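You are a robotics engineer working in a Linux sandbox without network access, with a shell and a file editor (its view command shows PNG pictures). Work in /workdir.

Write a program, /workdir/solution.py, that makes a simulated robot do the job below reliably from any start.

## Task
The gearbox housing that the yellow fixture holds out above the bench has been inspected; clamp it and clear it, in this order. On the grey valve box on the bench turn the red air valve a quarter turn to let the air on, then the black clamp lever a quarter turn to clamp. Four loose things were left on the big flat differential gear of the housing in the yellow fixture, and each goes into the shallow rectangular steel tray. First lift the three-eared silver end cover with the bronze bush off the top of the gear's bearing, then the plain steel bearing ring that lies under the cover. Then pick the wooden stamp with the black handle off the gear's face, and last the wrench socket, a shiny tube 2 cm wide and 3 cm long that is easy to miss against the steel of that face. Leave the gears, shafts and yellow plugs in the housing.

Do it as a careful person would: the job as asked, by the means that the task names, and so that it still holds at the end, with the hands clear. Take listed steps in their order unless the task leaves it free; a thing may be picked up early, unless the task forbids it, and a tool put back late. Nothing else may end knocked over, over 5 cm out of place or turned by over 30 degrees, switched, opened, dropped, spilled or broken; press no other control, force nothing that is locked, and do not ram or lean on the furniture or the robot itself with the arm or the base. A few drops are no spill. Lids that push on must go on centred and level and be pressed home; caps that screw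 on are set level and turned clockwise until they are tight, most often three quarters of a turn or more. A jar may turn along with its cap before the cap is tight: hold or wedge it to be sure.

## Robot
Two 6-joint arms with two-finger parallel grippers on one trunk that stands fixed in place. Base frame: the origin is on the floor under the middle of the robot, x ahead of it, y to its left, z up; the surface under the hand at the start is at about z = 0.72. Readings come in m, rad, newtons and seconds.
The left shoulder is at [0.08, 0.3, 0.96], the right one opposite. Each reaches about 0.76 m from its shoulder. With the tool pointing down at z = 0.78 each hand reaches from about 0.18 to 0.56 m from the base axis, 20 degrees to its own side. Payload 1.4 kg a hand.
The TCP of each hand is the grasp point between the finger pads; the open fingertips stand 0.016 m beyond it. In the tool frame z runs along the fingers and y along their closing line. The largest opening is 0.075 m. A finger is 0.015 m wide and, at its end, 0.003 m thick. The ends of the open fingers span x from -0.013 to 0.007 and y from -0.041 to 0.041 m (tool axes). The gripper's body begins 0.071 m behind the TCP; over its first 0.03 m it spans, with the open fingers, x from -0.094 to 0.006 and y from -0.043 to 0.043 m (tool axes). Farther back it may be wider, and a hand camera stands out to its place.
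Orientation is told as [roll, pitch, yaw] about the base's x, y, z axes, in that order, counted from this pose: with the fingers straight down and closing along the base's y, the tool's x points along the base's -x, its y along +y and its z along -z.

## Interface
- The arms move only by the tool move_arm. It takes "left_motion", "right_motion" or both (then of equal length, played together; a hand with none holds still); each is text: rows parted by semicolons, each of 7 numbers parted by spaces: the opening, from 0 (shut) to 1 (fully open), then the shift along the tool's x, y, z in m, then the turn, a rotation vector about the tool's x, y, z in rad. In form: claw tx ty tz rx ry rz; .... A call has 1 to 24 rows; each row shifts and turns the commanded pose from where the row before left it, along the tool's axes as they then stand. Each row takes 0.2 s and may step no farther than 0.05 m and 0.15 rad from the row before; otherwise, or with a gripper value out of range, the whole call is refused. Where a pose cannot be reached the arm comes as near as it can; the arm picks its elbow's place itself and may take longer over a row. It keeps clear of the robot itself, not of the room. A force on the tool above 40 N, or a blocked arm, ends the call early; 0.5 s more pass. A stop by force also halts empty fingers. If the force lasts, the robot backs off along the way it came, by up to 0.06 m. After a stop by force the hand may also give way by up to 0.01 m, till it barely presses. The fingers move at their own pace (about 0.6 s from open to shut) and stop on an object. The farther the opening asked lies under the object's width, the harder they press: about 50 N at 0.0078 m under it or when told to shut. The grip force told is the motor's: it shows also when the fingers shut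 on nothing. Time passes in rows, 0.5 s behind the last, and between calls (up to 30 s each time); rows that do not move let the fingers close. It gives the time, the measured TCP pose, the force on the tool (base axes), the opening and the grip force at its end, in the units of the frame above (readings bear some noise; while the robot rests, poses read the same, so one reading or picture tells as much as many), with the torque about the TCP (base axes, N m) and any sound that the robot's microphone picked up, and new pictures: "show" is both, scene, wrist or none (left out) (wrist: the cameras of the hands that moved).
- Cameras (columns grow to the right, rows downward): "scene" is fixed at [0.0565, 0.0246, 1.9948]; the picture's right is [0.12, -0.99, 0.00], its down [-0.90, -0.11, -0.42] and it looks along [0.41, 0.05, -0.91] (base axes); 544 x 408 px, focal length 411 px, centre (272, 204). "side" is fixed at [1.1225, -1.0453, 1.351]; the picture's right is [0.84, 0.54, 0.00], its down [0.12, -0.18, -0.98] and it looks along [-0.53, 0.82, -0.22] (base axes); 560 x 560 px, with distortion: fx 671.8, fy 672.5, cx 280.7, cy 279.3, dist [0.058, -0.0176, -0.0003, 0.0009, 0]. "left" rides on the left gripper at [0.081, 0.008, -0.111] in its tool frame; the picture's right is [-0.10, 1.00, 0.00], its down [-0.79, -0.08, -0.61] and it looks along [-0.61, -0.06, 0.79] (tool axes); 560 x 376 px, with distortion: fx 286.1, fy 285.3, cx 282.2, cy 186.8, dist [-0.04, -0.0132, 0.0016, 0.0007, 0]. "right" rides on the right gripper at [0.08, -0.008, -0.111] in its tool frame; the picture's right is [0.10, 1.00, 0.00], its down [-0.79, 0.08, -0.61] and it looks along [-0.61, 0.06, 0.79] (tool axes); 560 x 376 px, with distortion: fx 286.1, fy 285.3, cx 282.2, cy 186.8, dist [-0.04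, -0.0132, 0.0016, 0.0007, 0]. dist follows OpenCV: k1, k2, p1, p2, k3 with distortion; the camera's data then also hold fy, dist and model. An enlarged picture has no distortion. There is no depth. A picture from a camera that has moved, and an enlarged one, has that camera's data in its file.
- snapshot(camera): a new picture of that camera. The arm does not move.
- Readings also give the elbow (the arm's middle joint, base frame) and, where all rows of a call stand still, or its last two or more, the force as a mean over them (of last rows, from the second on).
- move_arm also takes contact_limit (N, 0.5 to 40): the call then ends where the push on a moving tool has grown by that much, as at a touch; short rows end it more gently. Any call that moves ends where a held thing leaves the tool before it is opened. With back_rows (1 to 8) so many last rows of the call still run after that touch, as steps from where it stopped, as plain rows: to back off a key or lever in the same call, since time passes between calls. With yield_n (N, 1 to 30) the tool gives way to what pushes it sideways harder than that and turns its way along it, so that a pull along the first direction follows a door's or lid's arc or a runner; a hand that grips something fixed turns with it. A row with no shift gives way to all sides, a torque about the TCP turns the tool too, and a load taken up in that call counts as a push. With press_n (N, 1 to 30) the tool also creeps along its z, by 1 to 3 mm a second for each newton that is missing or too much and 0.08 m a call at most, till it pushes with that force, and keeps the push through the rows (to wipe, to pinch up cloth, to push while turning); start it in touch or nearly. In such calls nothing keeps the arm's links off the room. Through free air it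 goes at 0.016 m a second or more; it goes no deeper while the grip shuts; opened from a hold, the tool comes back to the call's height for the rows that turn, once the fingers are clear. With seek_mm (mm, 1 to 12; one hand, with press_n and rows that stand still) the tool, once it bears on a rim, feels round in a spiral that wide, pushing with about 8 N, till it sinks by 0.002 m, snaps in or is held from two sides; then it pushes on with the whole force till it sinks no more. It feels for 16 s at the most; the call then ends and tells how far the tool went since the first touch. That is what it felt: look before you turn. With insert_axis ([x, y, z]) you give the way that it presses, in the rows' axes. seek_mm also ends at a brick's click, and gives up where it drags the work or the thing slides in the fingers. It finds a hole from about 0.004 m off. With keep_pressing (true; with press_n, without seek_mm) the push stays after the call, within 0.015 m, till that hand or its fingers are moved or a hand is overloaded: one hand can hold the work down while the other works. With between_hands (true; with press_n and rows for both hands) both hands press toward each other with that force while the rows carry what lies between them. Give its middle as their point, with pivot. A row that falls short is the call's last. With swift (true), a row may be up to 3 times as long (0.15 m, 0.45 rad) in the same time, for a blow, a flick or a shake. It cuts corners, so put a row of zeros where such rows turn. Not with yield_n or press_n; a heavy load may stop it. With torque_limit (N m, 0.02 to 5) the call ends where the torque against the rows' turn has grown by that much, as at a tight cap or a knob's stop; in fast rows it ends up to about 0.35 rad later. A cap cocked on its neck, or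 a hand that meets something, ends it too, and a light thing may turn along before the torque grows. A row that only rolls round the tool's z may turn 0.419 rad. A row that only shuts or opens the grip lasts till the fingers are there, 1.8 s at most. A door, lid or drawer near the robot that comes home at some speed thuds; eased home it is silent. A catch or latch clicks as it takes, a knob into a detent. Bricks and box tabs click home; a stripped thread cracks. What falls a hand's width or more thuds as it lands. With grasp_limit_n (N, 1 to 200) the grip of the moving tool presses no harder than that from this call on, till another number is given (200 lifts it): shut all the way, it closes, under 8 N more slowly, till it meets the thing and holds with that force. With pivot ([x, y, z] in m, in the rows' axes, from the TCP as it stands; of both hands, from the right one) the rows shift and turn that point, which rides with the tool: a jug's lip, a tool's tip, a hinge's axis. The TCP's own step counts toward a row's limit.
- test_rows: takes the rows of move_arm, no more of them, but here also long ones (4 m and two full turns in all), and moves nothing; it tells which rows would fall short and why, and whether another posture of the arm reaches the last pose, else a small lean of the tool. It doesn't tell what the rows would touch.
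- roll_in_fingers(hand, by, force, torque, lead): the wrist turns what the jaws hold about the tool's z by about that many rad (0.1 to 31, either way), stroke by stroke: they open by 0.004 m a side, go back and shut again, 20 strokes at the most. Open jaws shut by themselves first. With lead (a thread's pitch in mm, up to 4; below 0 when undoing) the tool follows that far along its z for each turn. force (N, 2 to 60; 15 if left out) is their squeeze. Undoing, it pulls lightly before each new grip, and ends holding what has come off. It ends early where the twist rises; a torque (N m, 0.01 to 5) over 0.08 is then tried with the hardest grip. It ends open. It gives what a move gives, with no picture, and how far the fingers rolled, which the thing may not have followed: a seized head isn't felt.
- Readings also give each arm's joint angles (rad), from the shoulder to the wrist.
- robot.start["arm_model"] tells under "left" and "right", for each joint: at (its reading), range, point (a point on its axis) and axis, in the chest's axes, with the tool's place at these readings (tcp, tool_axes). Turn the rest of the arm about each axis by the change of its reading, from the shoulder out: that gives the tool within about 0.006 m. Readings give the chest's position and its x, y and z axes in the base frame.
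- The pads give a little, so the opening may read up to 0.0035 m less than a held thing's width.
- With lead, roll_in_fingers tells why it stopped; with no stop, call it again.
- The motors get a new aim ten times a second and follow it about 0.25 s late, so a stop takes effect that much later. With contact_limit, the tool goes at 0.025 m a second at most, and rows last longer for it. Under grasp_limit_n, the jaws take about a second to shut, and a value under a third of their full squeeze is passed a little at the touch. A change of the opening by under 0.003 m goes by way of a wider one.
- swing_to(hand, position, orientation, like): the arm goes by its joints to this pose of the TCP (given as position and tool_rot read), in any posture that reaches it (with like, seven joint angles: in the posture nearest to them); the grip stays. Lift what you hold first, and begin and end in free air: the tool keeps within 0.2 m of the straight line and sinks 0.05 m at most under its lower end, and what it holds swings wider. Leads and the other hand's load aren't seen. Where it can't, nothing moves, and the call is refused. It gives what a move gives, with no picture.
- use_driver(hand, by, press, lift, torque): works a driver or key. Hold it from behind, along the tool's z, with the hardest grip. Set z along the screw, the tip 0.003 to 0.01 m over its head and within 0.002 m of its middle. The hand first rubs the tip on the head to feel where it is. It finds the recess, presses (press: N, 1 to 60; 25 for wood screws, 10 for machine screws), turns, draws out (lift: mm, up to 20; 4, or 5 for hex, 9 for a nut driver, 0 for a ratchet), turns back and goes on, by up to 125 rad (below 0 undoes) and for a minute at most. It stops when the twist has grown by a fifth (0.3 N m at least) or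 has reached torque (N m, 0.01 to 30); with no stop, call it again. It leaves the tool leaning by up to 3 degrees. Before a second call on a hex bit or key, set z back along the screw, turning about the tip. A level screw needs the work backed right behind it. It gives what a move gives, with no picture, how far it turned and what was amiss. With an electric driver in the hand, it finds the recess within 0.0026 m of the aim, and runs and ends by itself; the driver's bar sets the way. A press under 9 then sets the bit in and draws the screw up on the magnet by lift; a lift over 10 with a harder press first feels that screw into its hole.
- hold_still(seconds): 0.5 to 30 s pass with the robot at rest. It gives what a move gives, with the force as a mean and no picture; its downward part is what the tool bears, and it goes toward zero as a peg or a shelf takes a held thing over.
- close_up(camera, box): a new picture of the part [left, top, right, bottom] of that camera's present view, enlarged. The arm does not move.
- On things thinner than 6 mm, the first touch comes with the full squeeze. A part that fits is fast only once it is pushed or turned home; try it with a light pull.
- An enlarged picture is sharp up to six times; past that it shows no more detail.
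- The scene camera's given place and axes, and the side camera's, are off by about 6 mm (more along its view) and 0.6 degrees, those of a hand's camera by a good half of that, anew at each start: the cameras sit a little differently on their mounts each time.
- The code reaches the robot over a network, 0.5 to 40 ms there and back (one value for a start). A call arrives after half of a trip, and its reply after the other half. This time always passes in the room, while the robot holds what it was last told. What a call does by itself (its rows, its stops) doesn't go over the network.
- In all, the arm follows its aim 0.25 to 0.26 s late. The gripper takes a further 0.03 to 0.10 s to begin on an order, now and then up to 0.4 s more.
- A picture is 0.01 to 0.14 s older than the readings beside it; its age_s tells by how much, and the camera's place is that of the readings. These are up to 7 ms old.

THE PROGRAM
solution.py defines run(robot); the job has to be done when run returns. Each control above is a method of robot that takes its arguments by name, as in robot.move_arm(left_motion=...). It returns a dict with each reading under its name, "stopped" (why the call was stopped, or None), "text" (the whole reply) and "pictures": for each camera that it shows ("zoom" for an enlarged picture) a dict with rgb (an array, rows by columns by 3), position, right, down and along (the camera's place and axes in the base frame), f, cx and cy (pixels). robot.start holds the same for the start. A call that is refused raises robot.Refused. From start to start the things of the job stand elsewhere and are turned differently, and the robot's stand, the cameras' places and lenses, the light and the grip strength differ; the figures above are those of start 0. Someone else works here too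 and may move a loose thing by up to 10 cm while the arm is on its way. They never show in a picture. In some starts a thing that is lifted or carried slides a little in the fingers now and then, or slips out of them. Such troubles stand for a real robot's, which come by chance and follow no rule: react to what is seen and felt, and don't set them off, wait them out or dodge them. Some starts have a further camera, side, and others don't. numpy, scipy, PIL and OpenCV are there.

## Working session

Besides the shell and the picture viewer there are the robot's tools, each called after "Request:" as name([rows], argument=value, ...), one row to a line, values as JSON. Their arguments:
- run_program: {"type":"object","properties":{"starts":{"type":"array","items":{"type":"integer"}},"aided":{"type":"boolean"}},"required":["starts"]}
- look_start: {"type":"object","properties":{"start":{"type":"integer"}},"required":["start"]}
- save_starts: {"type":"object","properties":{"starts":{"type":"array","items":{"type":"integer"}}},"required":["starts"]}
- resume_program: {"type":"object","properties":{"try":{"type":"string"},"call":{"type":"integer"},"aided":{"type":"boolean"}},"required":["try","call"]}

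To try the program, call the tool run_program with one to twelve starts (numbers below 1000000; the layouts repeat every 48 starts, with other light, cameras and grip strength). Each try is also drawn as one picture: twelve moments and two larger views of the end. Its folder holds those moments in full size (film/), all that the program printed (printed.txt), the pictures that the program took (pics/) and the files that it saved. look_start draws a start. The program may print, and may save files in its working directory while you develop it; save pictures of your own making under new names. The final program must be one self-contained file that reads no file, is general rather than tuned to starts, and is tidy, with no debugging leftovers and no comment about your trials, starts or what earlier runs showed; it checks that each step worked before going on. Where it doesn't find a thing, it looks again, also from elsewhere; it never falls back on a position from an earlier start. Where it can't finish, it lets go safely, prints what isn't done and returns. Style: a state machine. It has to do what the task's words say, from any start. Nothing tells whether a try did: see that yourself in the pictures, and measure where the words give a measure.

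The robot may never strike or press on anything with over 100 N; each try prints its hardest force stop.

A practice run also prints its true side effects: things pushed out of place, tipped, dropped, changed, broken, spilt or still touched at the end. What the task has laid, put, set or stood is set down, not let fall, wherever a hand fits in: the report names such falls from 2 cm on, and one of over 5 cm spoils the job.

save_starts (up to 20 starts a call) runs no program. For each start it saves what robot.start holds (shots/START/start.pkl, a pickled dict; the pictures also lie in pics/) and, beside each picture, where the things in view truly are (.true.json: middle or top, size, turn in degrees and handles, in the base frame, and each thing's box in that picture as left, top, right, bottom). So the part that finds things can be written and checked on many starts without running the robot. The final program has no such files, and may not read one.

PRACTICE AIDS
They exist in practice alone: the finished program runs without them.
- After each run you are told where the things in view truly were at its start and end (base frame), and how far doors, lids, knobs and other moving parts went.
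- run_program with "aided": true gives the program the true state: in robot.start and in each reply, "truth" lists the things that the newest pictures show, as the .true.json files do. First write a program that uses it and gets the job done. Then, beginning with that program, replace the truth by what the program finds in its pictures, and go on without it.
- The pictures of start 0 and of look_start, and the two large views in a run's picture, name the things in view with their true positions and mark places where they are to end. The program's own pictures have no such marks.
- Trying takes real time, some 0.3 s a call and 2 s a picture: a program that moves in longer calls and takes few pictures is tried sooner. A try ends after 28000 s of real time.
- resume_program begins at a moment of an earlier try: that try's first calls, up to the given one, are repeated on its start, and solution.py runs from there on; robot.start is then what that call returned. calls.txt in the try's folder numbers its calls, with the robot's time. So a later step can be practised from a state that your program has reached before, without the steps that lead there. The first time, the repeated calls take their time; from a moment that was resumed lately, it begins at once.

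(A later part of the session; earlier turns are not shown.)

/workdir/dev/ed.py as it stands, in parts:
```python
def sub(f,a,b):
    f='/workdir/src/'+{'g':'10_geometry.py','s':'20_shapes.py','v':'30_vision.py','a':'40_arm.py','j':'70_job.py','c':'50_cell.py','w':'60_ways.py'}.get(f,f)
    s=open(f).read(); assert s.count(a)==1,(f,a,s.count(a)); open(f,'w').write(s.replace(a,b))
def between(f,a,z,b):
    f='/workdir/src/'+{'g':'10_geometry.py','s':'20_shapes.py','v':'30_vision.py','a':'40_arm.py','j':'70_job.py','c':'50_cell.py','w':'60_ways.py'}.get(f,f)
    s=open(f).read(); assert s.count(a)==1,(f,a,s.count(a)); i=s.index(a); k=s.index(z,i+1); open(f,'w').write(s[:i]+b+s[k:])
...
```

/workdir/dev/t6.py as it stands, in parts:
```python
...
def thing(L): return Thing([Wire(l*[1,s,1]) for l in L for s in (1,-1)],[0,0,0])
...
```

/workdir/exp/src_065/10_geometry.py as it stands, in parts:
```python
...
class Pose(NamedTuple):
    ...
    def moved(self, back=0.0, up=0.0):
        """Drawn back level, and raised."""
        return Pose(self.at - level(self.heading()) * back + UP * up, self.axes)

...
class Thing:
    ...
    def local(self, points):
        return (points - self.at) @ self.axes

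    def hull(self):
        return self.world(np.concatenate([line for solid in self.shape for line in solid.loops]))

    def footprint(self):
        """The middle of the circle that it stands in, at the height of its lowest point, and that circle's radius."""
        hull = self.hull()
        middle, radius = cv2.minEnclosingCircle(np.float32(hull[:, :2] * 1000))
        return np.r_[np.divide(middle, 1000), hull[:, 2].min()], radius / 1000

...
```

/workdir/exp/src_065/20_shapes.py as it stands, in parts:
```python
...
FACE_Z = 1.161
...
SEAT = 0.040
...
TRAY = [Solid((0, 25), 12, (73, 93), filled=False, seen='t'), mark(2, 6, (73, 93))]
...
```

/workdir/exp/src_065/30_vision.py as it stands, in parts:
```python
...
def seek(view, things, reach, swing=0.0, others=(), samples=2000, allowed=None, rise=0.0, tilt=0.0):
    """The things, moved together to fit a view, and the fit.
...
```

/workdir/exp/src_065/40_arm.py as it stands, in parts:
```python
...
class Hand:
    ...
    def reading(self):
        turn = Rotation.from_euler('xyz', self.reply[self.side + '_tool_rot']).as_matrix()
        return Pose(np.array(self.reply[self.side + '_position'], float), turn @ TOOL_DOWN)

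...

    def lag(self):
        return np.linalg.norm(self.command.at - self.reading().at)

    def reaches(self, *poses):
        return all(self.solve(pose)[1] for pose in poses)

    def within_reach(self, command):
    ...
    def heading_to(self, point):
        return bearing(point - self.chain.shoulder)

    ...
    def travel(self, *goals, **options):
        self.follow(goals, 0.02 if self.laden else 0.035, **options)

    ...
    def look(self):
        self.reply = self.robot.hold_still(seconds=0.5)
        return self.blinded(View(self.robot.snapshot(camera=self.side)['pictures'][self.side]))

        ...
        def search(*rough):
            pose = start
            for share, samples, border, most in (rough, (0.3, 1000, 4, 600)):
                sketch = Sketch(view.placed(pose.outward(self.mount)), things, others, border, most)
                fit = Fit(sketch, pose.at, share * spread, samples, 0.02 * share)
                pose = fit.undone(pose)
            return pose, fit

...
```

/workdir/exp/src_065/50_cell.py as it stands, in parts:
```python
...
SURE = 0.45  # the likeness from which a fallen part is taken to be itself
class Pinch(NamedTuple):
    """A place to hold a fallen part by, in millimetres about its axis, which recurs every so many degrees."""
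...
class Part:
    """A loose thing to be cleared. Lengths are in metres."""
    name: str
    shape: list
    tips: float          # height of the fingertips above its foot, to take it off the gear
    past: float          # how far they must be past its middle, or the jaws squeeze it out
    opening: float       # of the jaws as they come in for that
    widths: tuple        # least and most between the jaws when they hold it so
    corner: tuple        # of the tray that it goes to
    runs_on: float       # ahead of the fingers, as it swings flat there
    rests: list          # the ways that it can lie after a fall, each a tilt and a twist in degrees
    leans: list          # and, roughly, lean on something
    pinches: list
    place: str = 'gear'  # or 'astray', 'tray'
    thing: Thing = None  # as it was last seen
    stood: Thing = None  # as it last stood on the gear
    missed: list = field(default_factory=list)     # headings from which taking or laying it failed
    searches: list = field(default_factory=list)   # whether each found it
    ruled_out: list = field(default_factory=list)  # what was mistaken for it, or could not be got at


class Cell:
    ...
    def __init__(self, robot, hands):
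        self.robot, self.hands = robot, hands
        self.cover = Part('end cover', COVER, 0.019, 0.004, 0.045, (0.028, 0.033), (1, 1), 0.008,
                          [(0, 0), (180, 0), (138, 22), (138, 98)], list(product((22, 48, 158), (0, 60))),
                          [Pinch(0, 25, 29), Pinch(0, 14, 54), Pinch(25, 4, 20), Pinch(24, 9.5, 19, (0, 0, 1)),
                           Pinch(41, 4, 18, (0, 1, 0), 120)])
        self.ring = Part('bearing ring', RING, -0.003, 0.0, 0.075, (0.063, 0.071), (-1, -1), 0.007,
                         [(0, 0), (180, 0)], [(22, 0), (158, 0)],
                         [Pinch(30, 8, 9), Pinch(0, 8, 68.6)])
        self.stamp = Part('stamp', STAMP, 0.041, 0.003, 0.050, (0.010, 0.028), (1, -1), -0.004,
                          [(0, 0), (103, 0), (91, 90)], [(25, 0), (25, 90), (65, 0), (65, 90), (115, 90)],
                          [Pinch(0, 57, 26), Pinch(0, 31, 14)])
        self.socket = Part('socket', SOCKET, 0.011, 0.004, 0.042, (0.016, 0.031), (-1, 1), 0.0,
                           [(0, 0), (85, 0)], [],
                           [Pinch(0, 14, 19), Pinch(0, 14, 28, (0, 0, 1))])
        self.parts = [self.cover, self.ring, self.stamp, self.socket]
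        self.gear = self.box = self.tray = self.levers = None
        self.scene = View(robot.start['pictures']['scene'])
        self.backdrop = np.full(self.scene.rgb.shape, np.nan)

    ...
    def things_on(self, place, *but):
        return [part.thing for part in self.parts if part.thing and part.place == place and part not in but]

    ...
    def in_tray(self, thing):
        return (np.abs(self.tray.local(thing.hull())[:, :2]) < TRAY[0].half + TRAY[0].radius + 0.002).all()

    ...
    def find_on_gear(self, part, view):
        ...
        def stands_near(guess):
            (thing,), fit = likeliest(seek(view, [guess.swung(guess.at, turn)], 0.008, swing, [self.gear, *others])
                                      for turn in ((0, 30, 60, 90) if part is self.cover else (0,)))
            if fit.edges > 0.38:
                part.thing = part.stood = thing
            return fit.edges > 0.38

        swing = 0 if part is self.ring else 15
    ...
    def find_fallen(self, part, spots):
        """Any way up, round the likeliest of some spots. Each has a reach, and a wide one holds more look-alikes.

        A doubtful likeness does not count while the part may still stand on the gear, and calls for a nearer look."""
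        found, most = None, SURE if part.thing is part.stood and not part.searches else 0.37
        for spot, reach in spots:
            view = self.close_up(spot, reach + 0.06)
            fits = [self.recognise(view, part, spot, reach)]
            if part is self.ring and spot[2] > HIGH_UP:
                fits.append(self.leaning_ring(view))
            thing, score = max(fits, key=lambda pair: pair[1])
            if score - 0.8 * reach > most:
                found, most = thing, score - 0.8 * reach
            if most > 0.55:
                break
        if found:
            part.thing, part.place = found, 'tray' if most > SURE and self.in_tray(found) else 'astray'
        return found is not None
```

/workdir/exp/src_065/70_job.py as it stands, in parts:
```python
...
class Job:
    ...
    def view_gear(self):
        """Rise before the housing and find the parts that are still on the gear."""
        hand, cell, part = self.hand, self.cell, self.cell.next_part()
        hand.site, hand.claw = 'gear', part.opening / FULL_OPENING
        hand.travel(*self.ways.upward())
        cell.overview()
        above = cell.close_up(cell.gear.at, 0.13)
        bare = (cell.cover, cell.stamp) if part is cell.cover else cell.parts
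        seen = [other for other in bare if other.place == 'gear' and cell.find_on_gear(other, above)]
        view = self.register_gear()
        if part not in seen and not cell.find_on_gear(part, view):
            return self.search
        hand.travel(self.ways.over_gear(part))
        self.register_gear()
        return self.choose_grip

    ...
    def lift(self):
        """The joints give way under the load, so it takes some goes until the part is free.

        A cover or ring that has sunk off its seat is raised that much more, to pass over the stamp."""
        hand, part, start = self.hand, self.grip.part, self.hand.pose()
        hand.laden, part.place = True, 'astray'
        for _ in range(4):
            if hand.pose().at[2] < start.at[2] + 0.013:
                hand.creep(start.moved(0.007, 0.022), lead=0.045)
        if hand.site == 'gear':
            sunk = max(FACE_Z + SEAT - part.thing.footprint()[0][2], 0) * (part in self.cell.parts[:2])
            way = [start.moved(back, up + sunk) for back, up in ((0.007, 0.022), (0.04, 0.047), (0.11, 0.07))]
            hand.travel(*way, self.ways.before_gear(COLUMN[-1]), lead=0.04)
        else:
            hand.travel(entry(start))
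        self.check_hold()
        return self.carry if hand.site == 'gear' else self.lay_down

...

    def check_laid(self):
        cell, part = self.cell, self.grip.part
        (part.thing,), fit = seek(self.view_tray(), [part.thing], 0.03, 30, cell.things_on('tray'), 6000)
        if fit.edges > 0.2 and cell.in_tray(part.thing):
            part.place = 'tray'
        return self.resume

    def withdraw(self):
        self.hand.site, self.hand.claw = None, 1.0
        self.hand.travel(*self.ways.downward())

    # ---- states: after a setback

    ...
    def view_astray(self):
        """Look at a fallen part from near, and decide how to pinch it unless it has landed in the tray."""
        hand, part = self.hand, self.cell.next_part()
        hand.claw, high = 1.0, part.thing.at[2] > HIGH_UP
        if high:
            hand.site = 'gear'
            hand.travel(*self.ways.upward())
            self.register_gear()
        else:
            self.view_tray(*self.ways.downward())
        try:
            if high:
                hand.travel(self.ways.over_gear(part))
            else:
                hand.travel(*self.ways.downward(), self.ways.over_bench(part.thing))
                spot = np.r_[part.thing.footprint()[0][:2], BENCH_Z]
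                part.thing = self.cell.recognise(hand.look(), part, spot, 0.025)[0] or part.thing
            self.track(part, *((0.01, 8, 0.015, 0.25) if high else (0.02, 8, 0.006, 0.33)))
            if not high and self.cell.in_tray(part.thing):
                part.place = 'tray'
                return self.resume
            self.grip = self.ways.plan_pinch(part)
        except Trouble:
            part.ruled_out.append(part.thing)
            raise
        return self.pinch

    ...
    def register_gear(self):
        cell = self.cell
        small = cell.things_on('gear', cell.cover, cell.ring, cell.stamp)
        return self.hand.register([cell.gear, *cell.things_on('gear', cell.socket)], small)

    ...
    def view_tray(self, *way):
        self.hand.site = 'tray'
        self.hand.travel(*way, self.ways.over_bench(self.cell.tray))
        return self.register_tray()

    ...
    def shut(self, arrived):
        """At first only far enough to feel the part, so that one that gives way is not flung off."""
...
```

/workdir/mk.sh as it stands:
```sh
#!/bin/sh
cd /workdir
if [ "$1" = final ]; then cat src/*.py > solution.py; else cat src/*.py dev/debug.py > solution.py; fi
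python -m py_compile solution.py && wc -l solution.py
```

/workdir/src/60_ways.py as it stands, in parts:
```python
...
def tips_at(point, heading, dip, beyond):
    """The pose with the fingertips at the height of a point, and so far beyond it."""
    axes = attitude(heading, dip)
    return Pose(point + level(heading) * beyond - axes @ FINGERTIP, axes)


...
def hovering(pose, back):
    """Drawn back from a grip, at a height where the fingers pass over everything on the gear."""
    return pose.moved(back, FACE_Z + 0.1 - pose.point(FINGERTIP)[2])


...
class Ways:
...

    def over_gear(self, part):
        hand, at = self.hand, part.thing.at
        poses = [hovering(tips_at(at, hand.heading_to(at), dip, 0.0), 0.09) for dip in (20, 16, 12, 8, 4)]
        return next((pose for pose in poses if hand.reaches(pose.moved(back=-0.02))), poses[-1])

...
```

View /tmp/v/a.png

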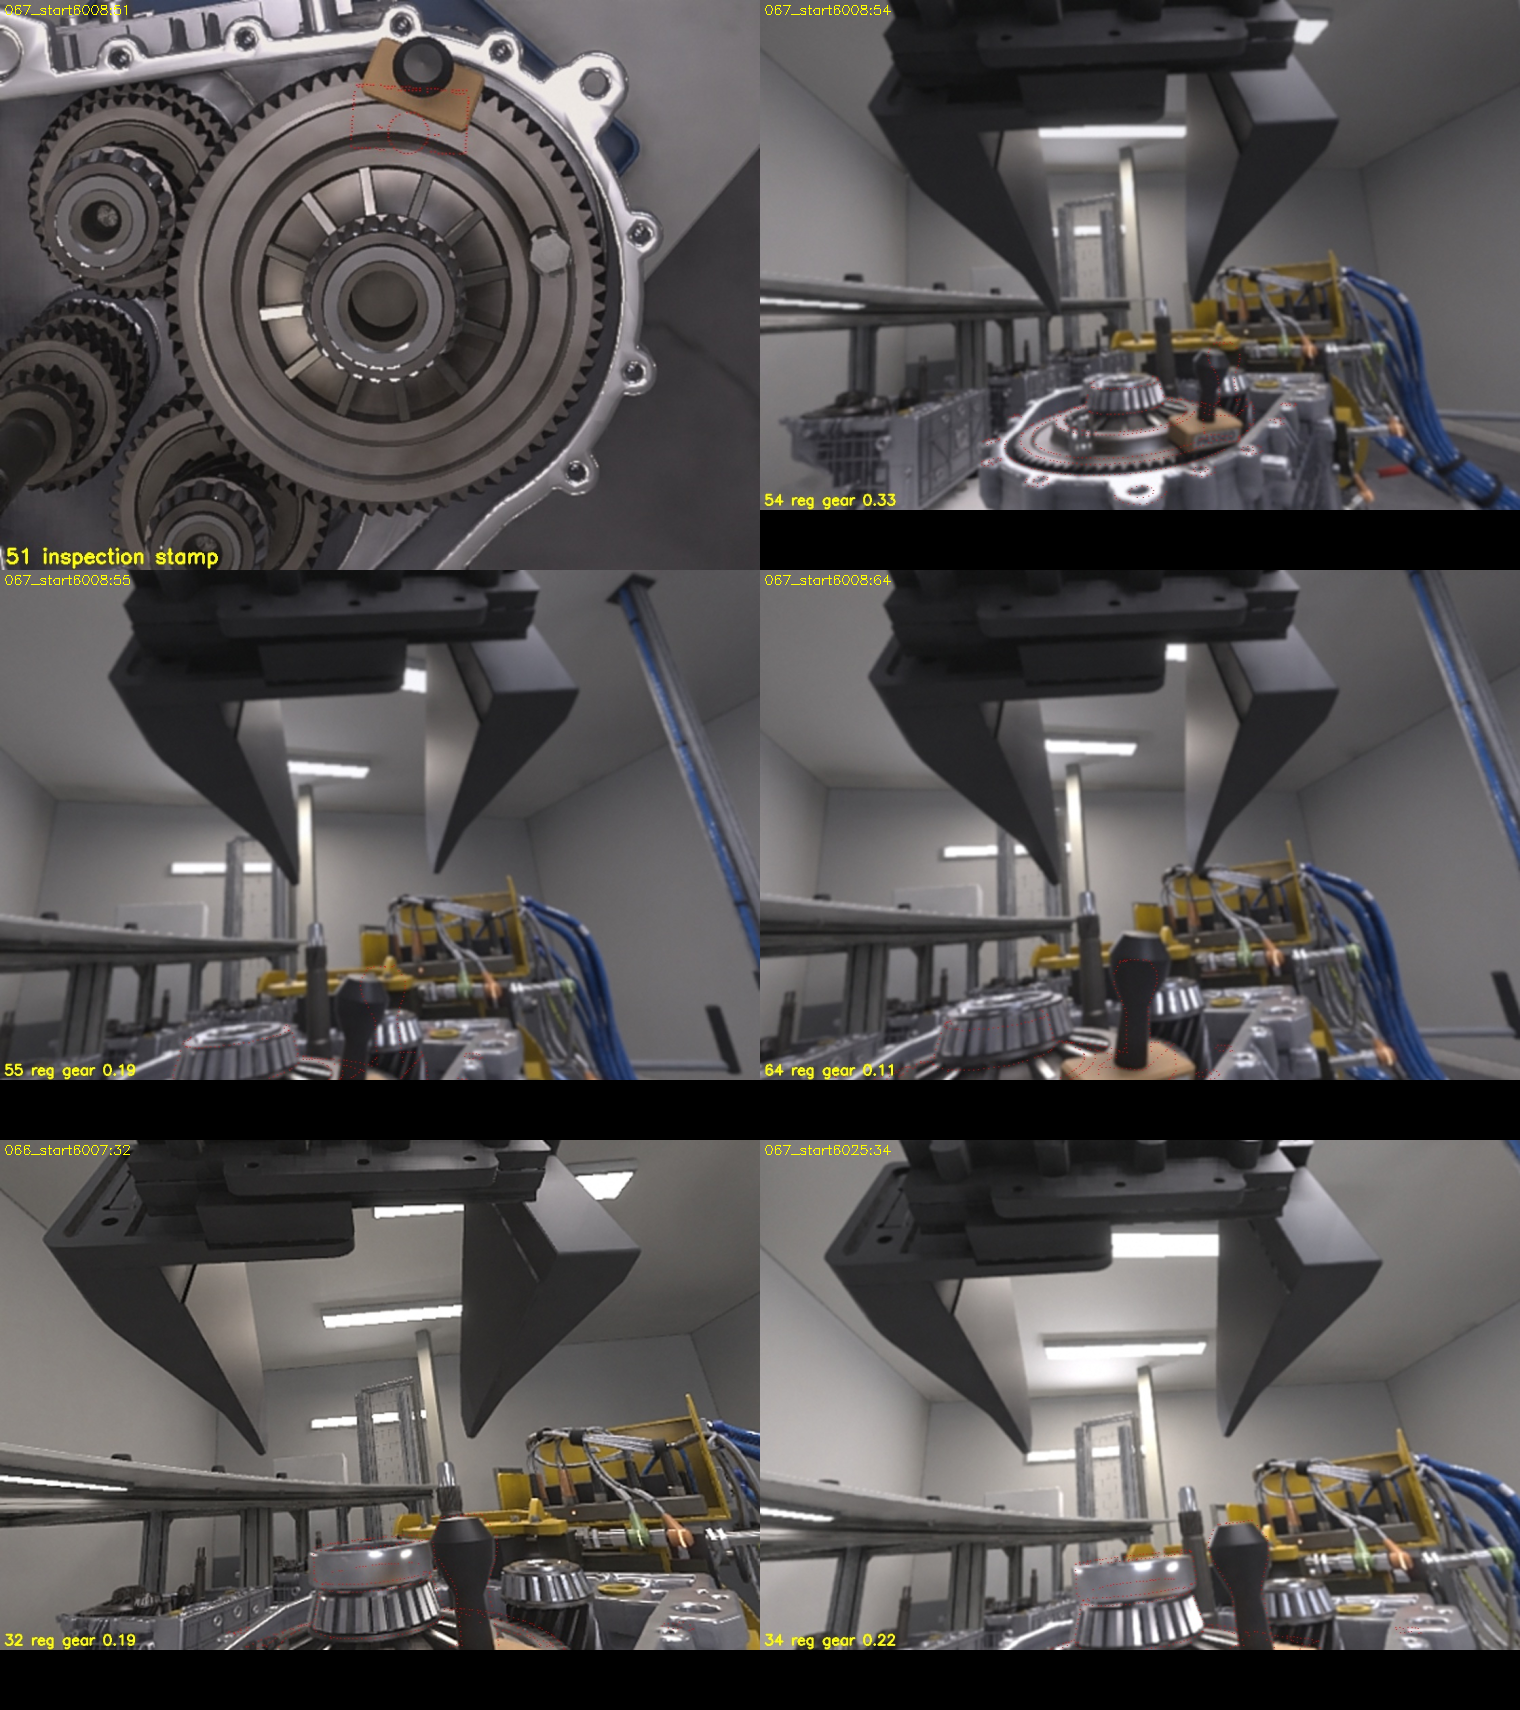

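```bash
cd /workdir && cp -r src exp/src_067 && cd dev && export PYTHONPATH=.:$PYTHONPATH && cat > e1.py <<'E'
from ed import *
sub(a,'''    def lag(self):
        return np.linalg.norm(self.command.at - self.reading().at)
''','''    def lag(self):
        return np.linalg.norm(self.command.at - self.reading().at)

    def sag(self):
        return self.command.at[2] - self.reading().at[2]
''')
sub(j,'''        A cover or ring that has sunk off its seat is raised that much more, to pass over the stamp."""''',
'''        The cover and the ring must pass over the stamp, also if they have sunk off their seat or the arm is yet to sag.
        """''')
sub(j,'''            sunk = max(FACE_Z + SEAT - part.thing.footprint()[0][2], 0) * (part in self.cell.parts[:2])
            way = [start.moved(back, up + sunk) for back, up in ((0.007, 0.022), (0.04, 0.047), (0.11, 0.07))]
''','''            extra = part.sag and max(FACE_Z + SEAT - part.thing.footprint()[0][2], 0) + max(part.sag - hand.sag(), 0)
            way = [start.moved(back, up + extra) for back, up in ((0.007, 0.022), (0.04, 0.047), (0.11, 0.07))]
''')
sub(c,'''    pinches: list
    place: str = 'gear'  # or 'astray', 'tray'
''','''    pinches: list
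    sag: float = 0.0     # of the stretched arm under its weight
    place: str = 'gear'  # or 'astray', 'tray'
''')
sub(c,'''Pinch(41, 4, 18, (0, 1, 0), 120)])''','''Pinch(41, 4, 18, (0, 1, 0), 120)], 0.02)''')
sub(c,'''[Pinch(30, 8, 9), Pinch(0, 8, 68.6)])''','''[Pinch(30, 8, 9), Pinch(0, 8, 68.6)], 0.012)''')
sub(c,'''            if fit.edges > 0.38:
                part.thing = part.stood = thing
            return fit.edges > 0.38
''','''            found = fit.edges > (0.49 if part is self.stamp and fit.tint < 0.25 else 0.38)
            if found:
                part.thing = part.stood = thing
            return found
''')
sub(w,'''    def over_gear(self, part):
        hand, at = self.hand, part.thing.at
        poses = [hovering(tips_at(at, hand.heading_to(at), dip, 0.0), 0.09) for dip in (20, 16, 12, 8, 4)]
''','''    def over_gear(self, part, tries):
        """A pose near a part on the gear; with each try it is farther back, where the camera sees more of the gear."""
        hand, at, back = self.hand, part.thing.at, min(0.07 + 0.02 * tries, 0.17)
        poses = [hovering(tips_at(at, hand.heading_to(at), dip, 0.0), back) for dip in (20, 16, 12, 8, 4)]
''')
sub(j,'''        hand.travel(self.ways.over_gear(part))
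        self.register_gear()''','''        hand.travel(self.ways.over_gear(part, self.tries))
        self.register_gear()''')
sub(j,'''                hand.travel(self.ways.over_gear(part))
''','''                hand.travel(self.ways.over_gear(part, self.tries))
''')
between(j,'''    def check_laid(self):''','''    def withdraw(self):''','''    def check_laid(self):
        """Look into the tray with the fingers open and, in case they hide the part, with them shut."""
        cell, part = self.cell, self.grip.part
        for claw in (1.0, 0.0):
            self.hand.claw = claw
            (thing,), fit = seek(self.view_tray(), [part.thing], 0.03, 30, cell.things_on('tray'), 6000)
            if fit.edges > 0.2 and cell.in_tray(thing):
                part.thing, part.place = thing, 'tray'
                break
        return self.resume

''')
E
cat ed.py; python e1.py; cd ..; grep -n "def check_laid" -A16 src/70_job.py; ./mk.sh; grep -h -A8 "STATE check_laid" runs/06[5-7]*/log.txt | grep "seek [bis][eno]" | awk '{print $(NF-2), $0}' | sort -n | cut -c1-150 | head -20
```

```text
def sub(f,a,b):
    f='/workdir/src/'+{'g':'10_geometry.py','s':'20_shapes.py','v':'30_vision.py','a':'40_arm.py','j':'70_job.py','c':'50_cell.py','w':'60_ways.py'}.get(f,f)
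    s=open(f).read(); assert s.count(a)==1,(f,a,s.count(a)); open(f,'w').write(s.replace(a,b))
def between(f,a,z,b):
    f='/workdir/src/'+{'g':'10_geometry.py','s':'20_shapes.py','v':'30_vision.py','a':'40_arm.py','j':'70_job.py','c':'50_cell.py','w':'60_ways.py'}.get(f,f)
    s=open(f).read(); assert s.count(a)==1,(f,a,s.count(a)); i=s.index(a); k=s.index(z,i+1); open(f,'w').write(s[:i]+b+s[k:])
g,s,v,a,j,c,w='gsvajcw'
255:    def check_laid(self):
256-        """Look into the tray with the fingers open and, in case they hide the part, with them shut."""
257-        cell, part = self.cell, self.grip.part
258-        for claw in (1.0, 0.0):
259-            self.hand.claw = claw
260-            (thing,), fit = seek(self.view_tray(), [part.thing], 0.03, 30, cell.things_on('tray'), 6000)
261-            if fit.edges > 0.2 and cell.in_tray(thing):
262-                part.thing, part.place = thing, 'tray'
263-                break
264-        return self.resume
265-
266-    def withdraw(self):
267-        self.hand.site, self.hand.claw = None, 1.0
268-        self.hand.travel(*self.ways.downward())
269-
270-    # ---- states: after a setback
271-
1936 solution.py
-0.06 [437.3]   seek socket [71] at [456.2 -69.9 724. ] yaw -101 moved [-25.3 -29.7   0. ] e -0.06 t 0.00
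0.00 [368.4]   seek socket [62] at [354.2 -41.3 724. ] yaw 33 moved [0. 0. 0.] e 0.00 t 0.00
0.00 [391.3]   seek socket [71] at [421.5 -49.2 724. ] yaw -43 moved [-3.9 -3.9  0. ] e 0.00 t 0.00
0.00 [427.3]   seek socket [71] at [ 477.1 -119.9  724. ] yaw 5 moved [0. 0. 0.] e 0.00 t 0.00
0.00 [428.4]   seek socket [71] at [350.2 -73.9 724. ] yaw -41 moved [0. 0. 0.] e 0.00 t 0.00
0.00 [468.7]   seek socket [80] at [ 356.6 -186.7  724. ] yaw -48 moved [0. 0. 0.] e 0.00 t 0.00
0.10 [290.2]   seek inspection stamp [51] at [ 514.1  194.2 1161. ] yaw -52 moved [ 4.9 -1.5  0. ] e 0.10 t 0.38
0.16 [431.2]   seek socket [73] at [ 382.1 -271.2  724. ] yaw -73 moved [10.  20.5  0. ] e 0.16 t 0.00
0.21 [481.6]   seek socket [89] at [430.7 -56.4 724. ] yaw -19 moved [-16.   10.5   0. ] e 0.21 t 0.00
0.23 [378.3]   seek socket [63] at [ 400.3 -211.   724. ] yaw -78 moved [-29.5 -25.9   0. ] e 0.23 t 0.00
0.25 [376.1]   seek socket [64] at [ 480.9 -142.   724. ] yaw -47 moved [-1.5 27.9  0. ] e 0.25 t 0.00
0.26 [356.0]   seek socket [63] at [307.4 100.3 724. ] yaw -52 moved [ 2.5 26.8  0. ] e 0.26 t 0.00
0.27 [412.7]   seek socket [71] at [324.8  -6.6 724. ] yaw 12 moved [-5.9  2.6  0. ] e 0.27 t 0.00
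0.28 [435.2]   seek socket [79] at [ 349.9 -133.9  724. ] yaw -37 moved [-8.3 -1.8  0. ] e 0.28 t 0.00
0.28 [506.0]   seek socket [89] at [421.4   5.3 724. ] yaw -61 moved [-18.2  15.2   0. ] e 0.28 t 0.00
0.29 [160.5]   seek bearing end cover [29] at [ 255.3 -332.6  724. ] yaw -61 moved [ 2.7 -1.6  0. ] e 0.29 t 0.57
0.38 [162.7]   seek bearing end cover [29] at [ 336.9 -224.6  724. ] yaw -4 moved [ 1.4 -4.3  0. ] e 0.38 t 0.73
0.38 [384.9]   seek socket [66] at [ 283.7 -271.3  724. ] yaw -44 moved [-11.4  -9.2   0. ] e 0.38 t 0.00
0.39 [419.6]   seek socket [71] at [339.3 -42.3 724. ] yaw -42 moved [-9.   7.6  0. ] e 0.39 t 0.00
0.40 [163.3]   seek bearing end cover [30] at [ 415.4 -200.8  724. ] yaw 7 moved [-3.3  5.2  0. ] e 0.40 t 0.84
```

```bash
cd /workdir && cat > dev/st6.py <<'E'
import re,glob,sys,numpy as np,collections
R=collections.defaultdict(list)
for f in sorted(glob.glob('runs/06[5-9]_start*/log.txt')+glob.glob('runs/07*_start*/log.txt')):
    if len(sys.argv)>1 and f.split('/')[1][:3] not in sys.argv[1:]: continue
    st=''
    for l in open(f):
        if 'STATE' in l: st=l.split('STATE')[1].split()[0]
        if st=='check_laid' and ' seek ' in l and 'drip' not in l:
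            m=np.array(re.search(r'moved \[([^\]]*)',l)[1].split(),float)
            R[l.split('seek')[1].split('[')[0].strip()].append((round(float(np.linalg.norm(m))),float(re.search(r' e (\S+)',l)[1])))
for k,v in R.items(): print(k,sorted(v))
E
python dev/st6.py
```

```text
bearing end cover [(2, 0.41), (3, 0.29), (3, 0.43), (3, 0.45), (3, 0.46), (3, 0.46), (3, 0.47), (4, 0.51), (5, 0.38), (5, 0.44), (5, 0.47), (5, 0.48), (5, 0.53), (6, 0.4), (6, 0.43), (6, 0.43), (6, 0.47), (6, 0.47), (6, 0.49), (6, 0.5), (6, 0.51), (7, 0.43), (7, 0.48), (8, 0.42), (8, 0.46), (10, 0.4), (11, 0.43), (11, 0.46), (16, 0.47)]
bearing outer ring [(1, 0.77), (1, 0.85), (2, 0.9), (2, 0.9), (3, 0.65), (3, 0.73), (3, 0.78), (3, 0.88), (3, 0.92), (4, 0.73), (4, 0.73), (4, 0.74), (4, 0.84), (4, 0.85), (5, 0.45), (5, 0.6), (5, 0.74), (5, 0.76), (5, 0.79), (5, 0.95), (6, 0.86), (6, 0.94), (7, 0.88), (8, 0.68), (9, 0.79), (9, 0.82), (11, 0.83), (12, 0.78), (13, 0.9)]
inspection stamp [(1, 0.71), (1, 0.72), (2, 0.74), (3, 0.49), (3, 0.56), (3, 0.58), (3, 0.6), (3, 0.68), (5, 0.51), (5, 0.57), (5, 0.75), (6, 0.6), (7, 0.55), (7, 0.7), (8, 0.6), (9, 0.59), (9, 0.65), (11, 0.52), (11, 0.68), (12, 0.61), (13, 0.63), (14, 0.67)]
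socket [(0, 0.0), (0, 0.0), (0, 0.0), (0, 0.0), (1, 0.54), (3, 0.44), (3, 0.53), (4, 0.58), (6, 0.0), (6, 0.27), (8, 0.28), (12, 0.39), (15, 0.38), (19, 0.21), (20, 0.45), (23, 0.16), (23, 0.33), (24, 0.28), (27, 0.26), (28, 0.25), (39, -0.06), (39, 0.23)]
```

```bash
cd /workdir/dev && export PYTHONPATH=.:$PYTHONPATH && cat > e2.py <<'E'
from ed import *
sub(j,'''[part.thing], 0.03, 30, cell.things_on('tray'), 6000)
            if fit.edges > 0.2 and''','''[part.thing], 0.013, 30, cell.things_on('tray'), 6000)
            if fit.edges > 0.26 and''')
sub(c,'''        return (np.abs(self.tray.local(thing.hull())[:, :2]) < TRAY[0].half + TRAY[0].radius + 0.002).all()''',
'''        return (np.abs(self.tray.local(thing.hull())) < np.r_[TRAY[0].half + TRAY[0].radius + 0.002, 0.1]).all()''')
sub(j,'''            if not high and self.cell.in_tray(part.thing):''','''            if self.cell.in_tray(part.thing):''')
sub(c,'''            part.thing, part.place = found, 'tray' if most > SURE and self.in_tray(found) else 'astray'
''','''            sure = most > SURE or not part.searches and self.in_tray(part.thing)
            part.thing, part.place = found, 'tray' if sure and self.in_tray(found) else 'astray'
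''')
sub(c,'''        A doubtful likeness does not count while the part may still stand on the gear, and calls for a nearer look."""''',
'''        A doubtful likeness does not count while the part may still stand on the gear. Unless the part has just been
        laid in the tray, it calls for a nearer look."""''')
E
python e2.py; cd ..; ./mk.sh; awk 'length>120{print FILENAME": "FNR}' src/*.py
```

```text
1938 solution.py
```

```bash
cd /workdir/dev && export PYTHONPATH=.:$PYTHONPATH && python -c "
from ed import *
sub(c,'not part.searches and self.in_tray(part.thing)','not part.searches and part.thing and self.in_tray(part.thing)')
"; cd ..; ./mk.sh; df -h /workdir | tail -1
```

```text
1938 solution.py
/dev/vda        252G  6.1G   76G   8% /
```

Request:
run_program(starts=[6008,6020,7008,7009,7011,7013,7014,7017,7019,7020,7025,7026], aided=true)

```text
start 6008: the program ran to its end; ended at 383 s after 233 calls; force stops 0; side effects: none; picture: runs/068_start6008/film.png
truly, at the start (base frame, m): red air valve middle [0.53, -0.146, 0.794], turned to 0.0 degrees (shut 0.0, open 90.0); black clamp lever middle [0.546, -0.255, 0.794], turned to 90.0 degrees (shut 0.0, open 90.0); bearing end cover middle [0.58, 0.246, 1.227], turned -90.0 degrees; steel drip tray middle [0.307, -0.179, 0.732], turned -163.0 degrees; bearing outer ring middle [0.577, 0.249, 1.209], turned -90.0 degrees; inspection stamp middle [0.508, 0.208, 1.195], turned -59.0 degrees; socket middle [0.515, 0.29, 1.175], turned -90.0 degrees; taper roller bearing middle [0.51, 0.31, 0.735], turned -90.0 degrees; taper roller bearing middle [0.51, 0.23, 0.735], turned -60.0 degrees; taper roller bearing middle [0.51, 0.15, 0.735], turned -30.0 degrees; blue parts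 tray middle [0.56, 0.19, 0.729], turned -90.0 degrees; taper roller bearing middle [0.51, 0.07, 0.735], turned 0.0 degrees; differential gear middle [0.577, 0.249, 1.111], turned -39.0 degrees; plugs drawer middle [0.336, -0.07, 0.597], slid to 0.0 (shut 0.0, open 0.36); gauge plunger middle [0.59, -0.63, 0.801], slid to -0.0 (shut 0.0, open 0.037); bolts drawer middle [0.336, -0.57, 0.597], slid to 0.0 (shut 0.0, open 0.36)
truly, at the end (base frame, m): red air valve middle [0.546, -0.13, 0.794], turned to 90.0 degrees (shut 0.0, open 90.0); black clamp lever middle [0.53, -0.271, 0.794], turned to -0.0 degrees (shut 0.0, open 90.0); bearing end cover middle [0.344, -0.216, 0.734], turned -153.0 degrees; steel drip tray middle [0.307, -0.179, 0.732], turned -162.0 degrees; bearing outer ring middle [0.303, -0.11, 0.732], turned 174.0 degrees; inspection stamp middle [0.268, -0.171, 0.758], turned 172.0 degrees; socket middle [0.282, -0.256, 0.738], turned -155.0 degrees; taper roller bearing middle [0.51, 0.23, 0.735], turned -60.0 degrees; differential gear middle [0.577, 0.249, 1.111], turned -39.0 degrees; taper roller bearing middle [0.51, 0.15, 0.735], turned -30.0 degrees; blue parts tray middle [0.56, 0.19, 0.729], turned -90.0 degrees; taper roller bearing middle [0.51, 0.07, 0.735], turned 0.0 degrees; short-pinion output shaft middle [0.632, 0.135, 1.082], turned -22.0 degrees; gauge lifting lever middle [0.595, -0.674, 0.858], turned to -0.0 degrees (shut 0.0, open 60.0); gauge plunger middle [0.59, -0.63, 0.801], slid to -0.0 (shut 0.0, open 0.037); bolts drawer middle [0.336, -0.57, 0.597], slid to 0.0 (shut 0.0, open 0.36)
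truly, parts that move: red air valve turns from 0 (shut) to 90 (open) degrees: 0 at the start, 0 to 90 on the way, 90 at the end; black clamp lever turns from 0 (shut) to 90 (open) degrees: 90 at the start, -0 to 90 on the way, -0 at the end; plugs drawer slides from 0 (shut) to 360 (open) mm: 0 at the start, 0 to 0 on the way, 0 at the end; gauge plunger slides from 0 (shut) to 37 (open) mm: -0 at the start, -0 to -0 on the way, -0 at the end; bolts drawer slides from 0 (shut) to 360 (open) mm: 0 at the start, 0 to 0 on the way, 0 at the end; gauge lifting lever turns from 0 (shut) to 60 (open) degrees: -0 at the start, -0 to -0 on the way, -0 at the end; bronze bush slides from 0 (shut) to 11 (open) mm: 0 at the start, 0 to 0 on the way, 0 at the end; yellow clamp jaw slides from -3 (shut) to 40 (open) mm: 0.7 at the start, 0.7 to 0.7 on the way, 0.7 at the end
All done.
[383.0] END real 491

start 6020: the program ran to its end; ended at 470 s after 309 calls; force stops 0; side effects: none; picture: runs/068_start6020/film.png
truly, at the start (base frame, m): red air valve middle [0.63, -0.096, 0.794], turned to 0.0 degrees (shut 0.0, open 90.0); black clamp lever middle [0.646, -0.205, 0.794], turned to 90.0 degrees (shut 0.0, open 90.0); bearing end cover middle [0.68, 0.296, 1.227], turned -90.0 degrees; steel drip tray middle [0.389, -0.117, 0.732], turned 1.0 degrees; bearing outer ring middle [0.677, 0.299, 1.209], turned -90.0 degrees; inspection stamp middle [0.608, 0.258, 1.195], turned -59.0 degrees; socket middle [0.615, 0.34, 1.175], turned -90.0 degrees; taper roller bearing middle [0.61, 0.28, 0.735], turned -60.0 degrees; taper roller bearing middle [0.61, 0.36, 0.735], turned -90.0 degrees; taper roller bearing middle [0.61, 0.2, 0.735], turned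 -30.0 degrees; blue parts tray middle [0.66, 0.24, 0.729], turned -90.0 degrees; taper roller bearing middle [0.61, 0.12, 0.735], turned 0.0 degrees; bolts drawer middle [0.436, -0.52, 0.597], slid to 0.0 (shut 0.0, open 0.36); differential gear middle [0.677, 0.299, 1.111], turned -39.0 degrees; gauge power key middle [0.678, -0.58, 0.855], slid to -0.0 (shut 0.0, open 0.002); plugs drawer middle [0.436, -0.02, 0.597], slid to 0.0 (shut 0.0, open 0.36)
truly, at the end (base frame, m): red air valve middle [0.646, -0.08, 0.794], turned to 90.0 degrees (shut 0.0, open 90.0); black clamp lever middle [0.63, -0.221, 0.794], turned to 0.3 degrees (shut 0.0, open 90.0); bearing end cover middle [0.404, -0.153, 0.734], turned -148.0 degrees; steel drip tray middle [0.389, -0.117, 0.732], turned 1.0 degrees; bearing outer ring middle [0.358, -0.075, 0.732], turned -169.0 degrees; inspection stamp middle [0.43, -0.067, 0.758], turned -79.0 degrees; socket middle [0.344, -0.195, 0.738], turned -140.0 degrees; differential gear middle [0.677, 0.299, 1.111], turned -39.0 degrees; taper roller bearing middle [0.61, 0.28, 0.735], turned -60.0 degrees; taper roller bearing middle [0.61, 0.36, 0.735], turned -90.0 degrees; taper roller bearing middle [0.61, 0.2, 0.735], turned -30.0 degrees; short-pinion output shaft middle [0.732, 0.185, 1.082], turned -22.0 degrees; blue parts tray middle [0.66, 0.24, 0.729], turned -90.0 degrees; taper roller bearing middle [0.61, 0.12, 0.735], turned 0.0 degrees; gearbox housing middle [0.756, 0.268, 1.061], turned -39.0 degrees; wide-gear output shaft middle [0.808, 0.311, 1.079], turned -5.0 degrees
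truly, parts that move: red air valve turns from 0 (shut) to 90 (open) degrees: 0 at the start, 0 to 90 on the way, 90 at the end; black clamp lever turns from 0 (shut) to 90 (open) degrees: 90 at the start, 0.3 to 90 on the way, 0.3 at the end; bolts drawer slides from 0 (shut) to 360 (open) mm: 0 at the start, 0 to 0 on the way, 0 at the end; gauge power key slides from 0 (shut) to 2 (open) mm: -0 at the start, -0 to -0 on the way, -0 at the end; plugs drawer slides from 0 (shut) to 360 (open) mm: 0 at the start, 0 to 0 on the way, 0 at the end; gauge plunger slides from 0 (shut) to 37 (open) mm: -0 at the start, -0 to -0 on the way, -0 at the end; gauge lifting lever turns from 0 (shut) to 60 (open) degrees: -0 at the start, -0 to -0 on the way, -0 at the end; bronze bush slides from 0 (shut) to 11 (open) mm: 0 at the start, 0 to 0 on the way, 0 at the end
All done.
[469.9] END real 546

start 7008: the program ran to its end; ended at 365 s after 245 calls; force stops 0; side effects: none; picture: runs/068_start7008/film.png
truly, at the start (base frame, m): red air valve middle [0.58, -0.146, 0.794], turned to 0.0 degrees (shut 0.0, open 90.0); black clamp lever middle [0.596, -0.255, 0.794], turned to 90.0 degrees (shut 0.0, open 90.0); bearing end cover middle [0.63, 0.246, 1.227], turned -90.0 degrees; steel drip tray middle [0.365, -0.03, 0.732], turned -38.0 degrees; bearing outer ring middle [0.627, 0.249, 1.209], turned -90.0 degrees; inspection stamp middle [0.558, 0.208, 1.195], turned -59.0 degrees; socket middle [0.565, 0.29, 1.175], turned -90.0 degrees; taper roller bearing middle [0.56, 0.31, 0.735], turned -90.0 degrees; taper roller bearing middle [0.56, 0.23, 0.735], turned -60.0 degrees; taper roller bearing middle [0.56, 0.15, 0.735], turned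 -30.0 degrees; blue parts tray middle [0.61, 0.19, 0.729], turned -90.0 degrees; plugs drawer middle [0.386, -0.07, 0.597], slid to 0.0 (shut 0.0, open 0.36); taper roller bearing middle [0.56, 0.07, 0.735], turned 0.0 degrees; differential gear middle [0.627, 0.249, 1.111], turned -39.0 degrees; gauge plunger middle [0.64, -0.63, 0.801], slid to -0.0 (shut 0.0, open 0.037)
truly, at the end (base frame, m): red air valve middle [0.596, -0.13, 0.794], turned to 90.0 degrees (shut 0.0, open 90.0); black clamp lever middle [0.58, -0.271, 0.794], turned to -0.0 degrees (shut 0.0, open 90.0); bearing end cover middle [0.355, -0.071, 0.734], turned -136.0 degrees; steel drip tray middle [0.365, -0.03, 0.732], turned -38.0 degrees; bearing outer ring middle [0.362, 0.024, 0.732], turned -86.0 degrees; inspection stamp middle [0.425, -0.005, 0.758], turned -111.0 degrees; socket middle [0.306, -0.017, 0.738], turned -122.0 degrees; differential gear middle [0.627, 0.249, 1.111], turned -39.0 degrees; taper roller bearing middle [0.56, 0.23, 0.735], turned -60.0 degrees; taper roller bearing middle [0.56, 0.31, 0.735], turned -90.0 degrees; taper roller bearing middle [0.56, 0.15, 0.735], turned -30.0 degrees; short-pinion output shaft middle [0.682, 0.135, 1.082], turned -22.0 degrees; blue parts tray middle [0.61, 0.19, 0.729], turned -90.0 degrees; taper roller bearing middle [0.56, 0.07, 0.735], turned 0.0 degrees; gearbox housing middle [0.706, 0.218, 1.061], turned -39.0 degrees; wide-gear output shaft middle [0.758, 0.261, 1.079], turned -5.0 degrees
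truly, parts that move: red air valve turns from 0 (shut) to 90 (open) degrees: 0 at the start, 0 to 90 on the way, 90 at the end; black clamp lever turns from 0 (shut) to 90 (open) degrees: 90 at the start, -0 to 90 on the way, -0 at the end; plugs drawer slides from 0 (shut) to 360 (open) mm: 0 at the start, 0 to 0 on the way, 0 at the end; gauge plunger slides from 0 (shut) to 37 (open) mm: -0 at the start, -0 to -0 on the way, -0 at the end; bronze bush slides from 0 (shut) to 11 (open) mm: 0 at the start, 0 to 0 on the way, 0 at the end; bolts drawer slides from 0 (shut) to 360 (open) mm: 0 at the start, 0 to 0 on the way, 0 at the end; yellow clamp jaw slides from -3 (shut) to 40 (open) mm: 0.7 at the start, 0.7 to 0.7 on the way, 0.7 at the end; gauge lifting lever turns from 0 (shut) to 60 (open) degrees: -0 at the start, -0 to -0 on the way, -0 at the end
All done.
[364.8] END real 450

start 7009: the program ran to its end; ended at 369 s after 242 calls; force stops 0; side effects: none; picture: runs/068_start7009/film.png
truly, at the start (base frame, m): red air valve middle [0.58, -0.146, 0.794], turned to 0.0 degrees (shut 0.0, open 90.0); black clamp lever middle [0.596, -0.255, 0.794], turned to 90.0 degrees (shut 0.0, open 90.0); bearing end cover middle [0.63, 0.246, 1.227], turned -90.0 degrees; steel drip tray middle [0.365, -0.104, 0.732], turned -22.0 degrees; bearing outer ring middle [0.627, 0.249, 1.209], turned -90.0 degrees; inspection stamp middle [0.558, 0.208, 1.195], turned -59.0 degrees; socket middle [0.565, 0.29, 1.175], turned -90.0 degrees; taper roller bearing middle [0.56, 0.31, 0.735], turned -90.0 degrees; taper roller bearing middle [0.56, 0.23, 0.735], turned -60.0 degrees; taper roller bearing middle [0.56, 0.15, 0.735],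 turned -30.0 degrees; blue parts tray middle [0.61, 0.19, 0.729], turned -90.0 degrees; plugs drawer middle [0.386, -0.07, 0.597], slid to 0.0 (shut 0.0, open 0.36); taper roller bearing middle [0.56, 0.07, 0.735], turned 0.0 degrees; bolts drawer middle [0.386, -0.57, 0.597], slid to 0.0 (shut 0.0, open 0.36); differential gear middle [0.627, 0.249, 1.111], turned -39.0 degrees; gauge plunger middle [0.64, -0.63, 0.801], slid to -0.0 (shut 0.0, open 0.037)
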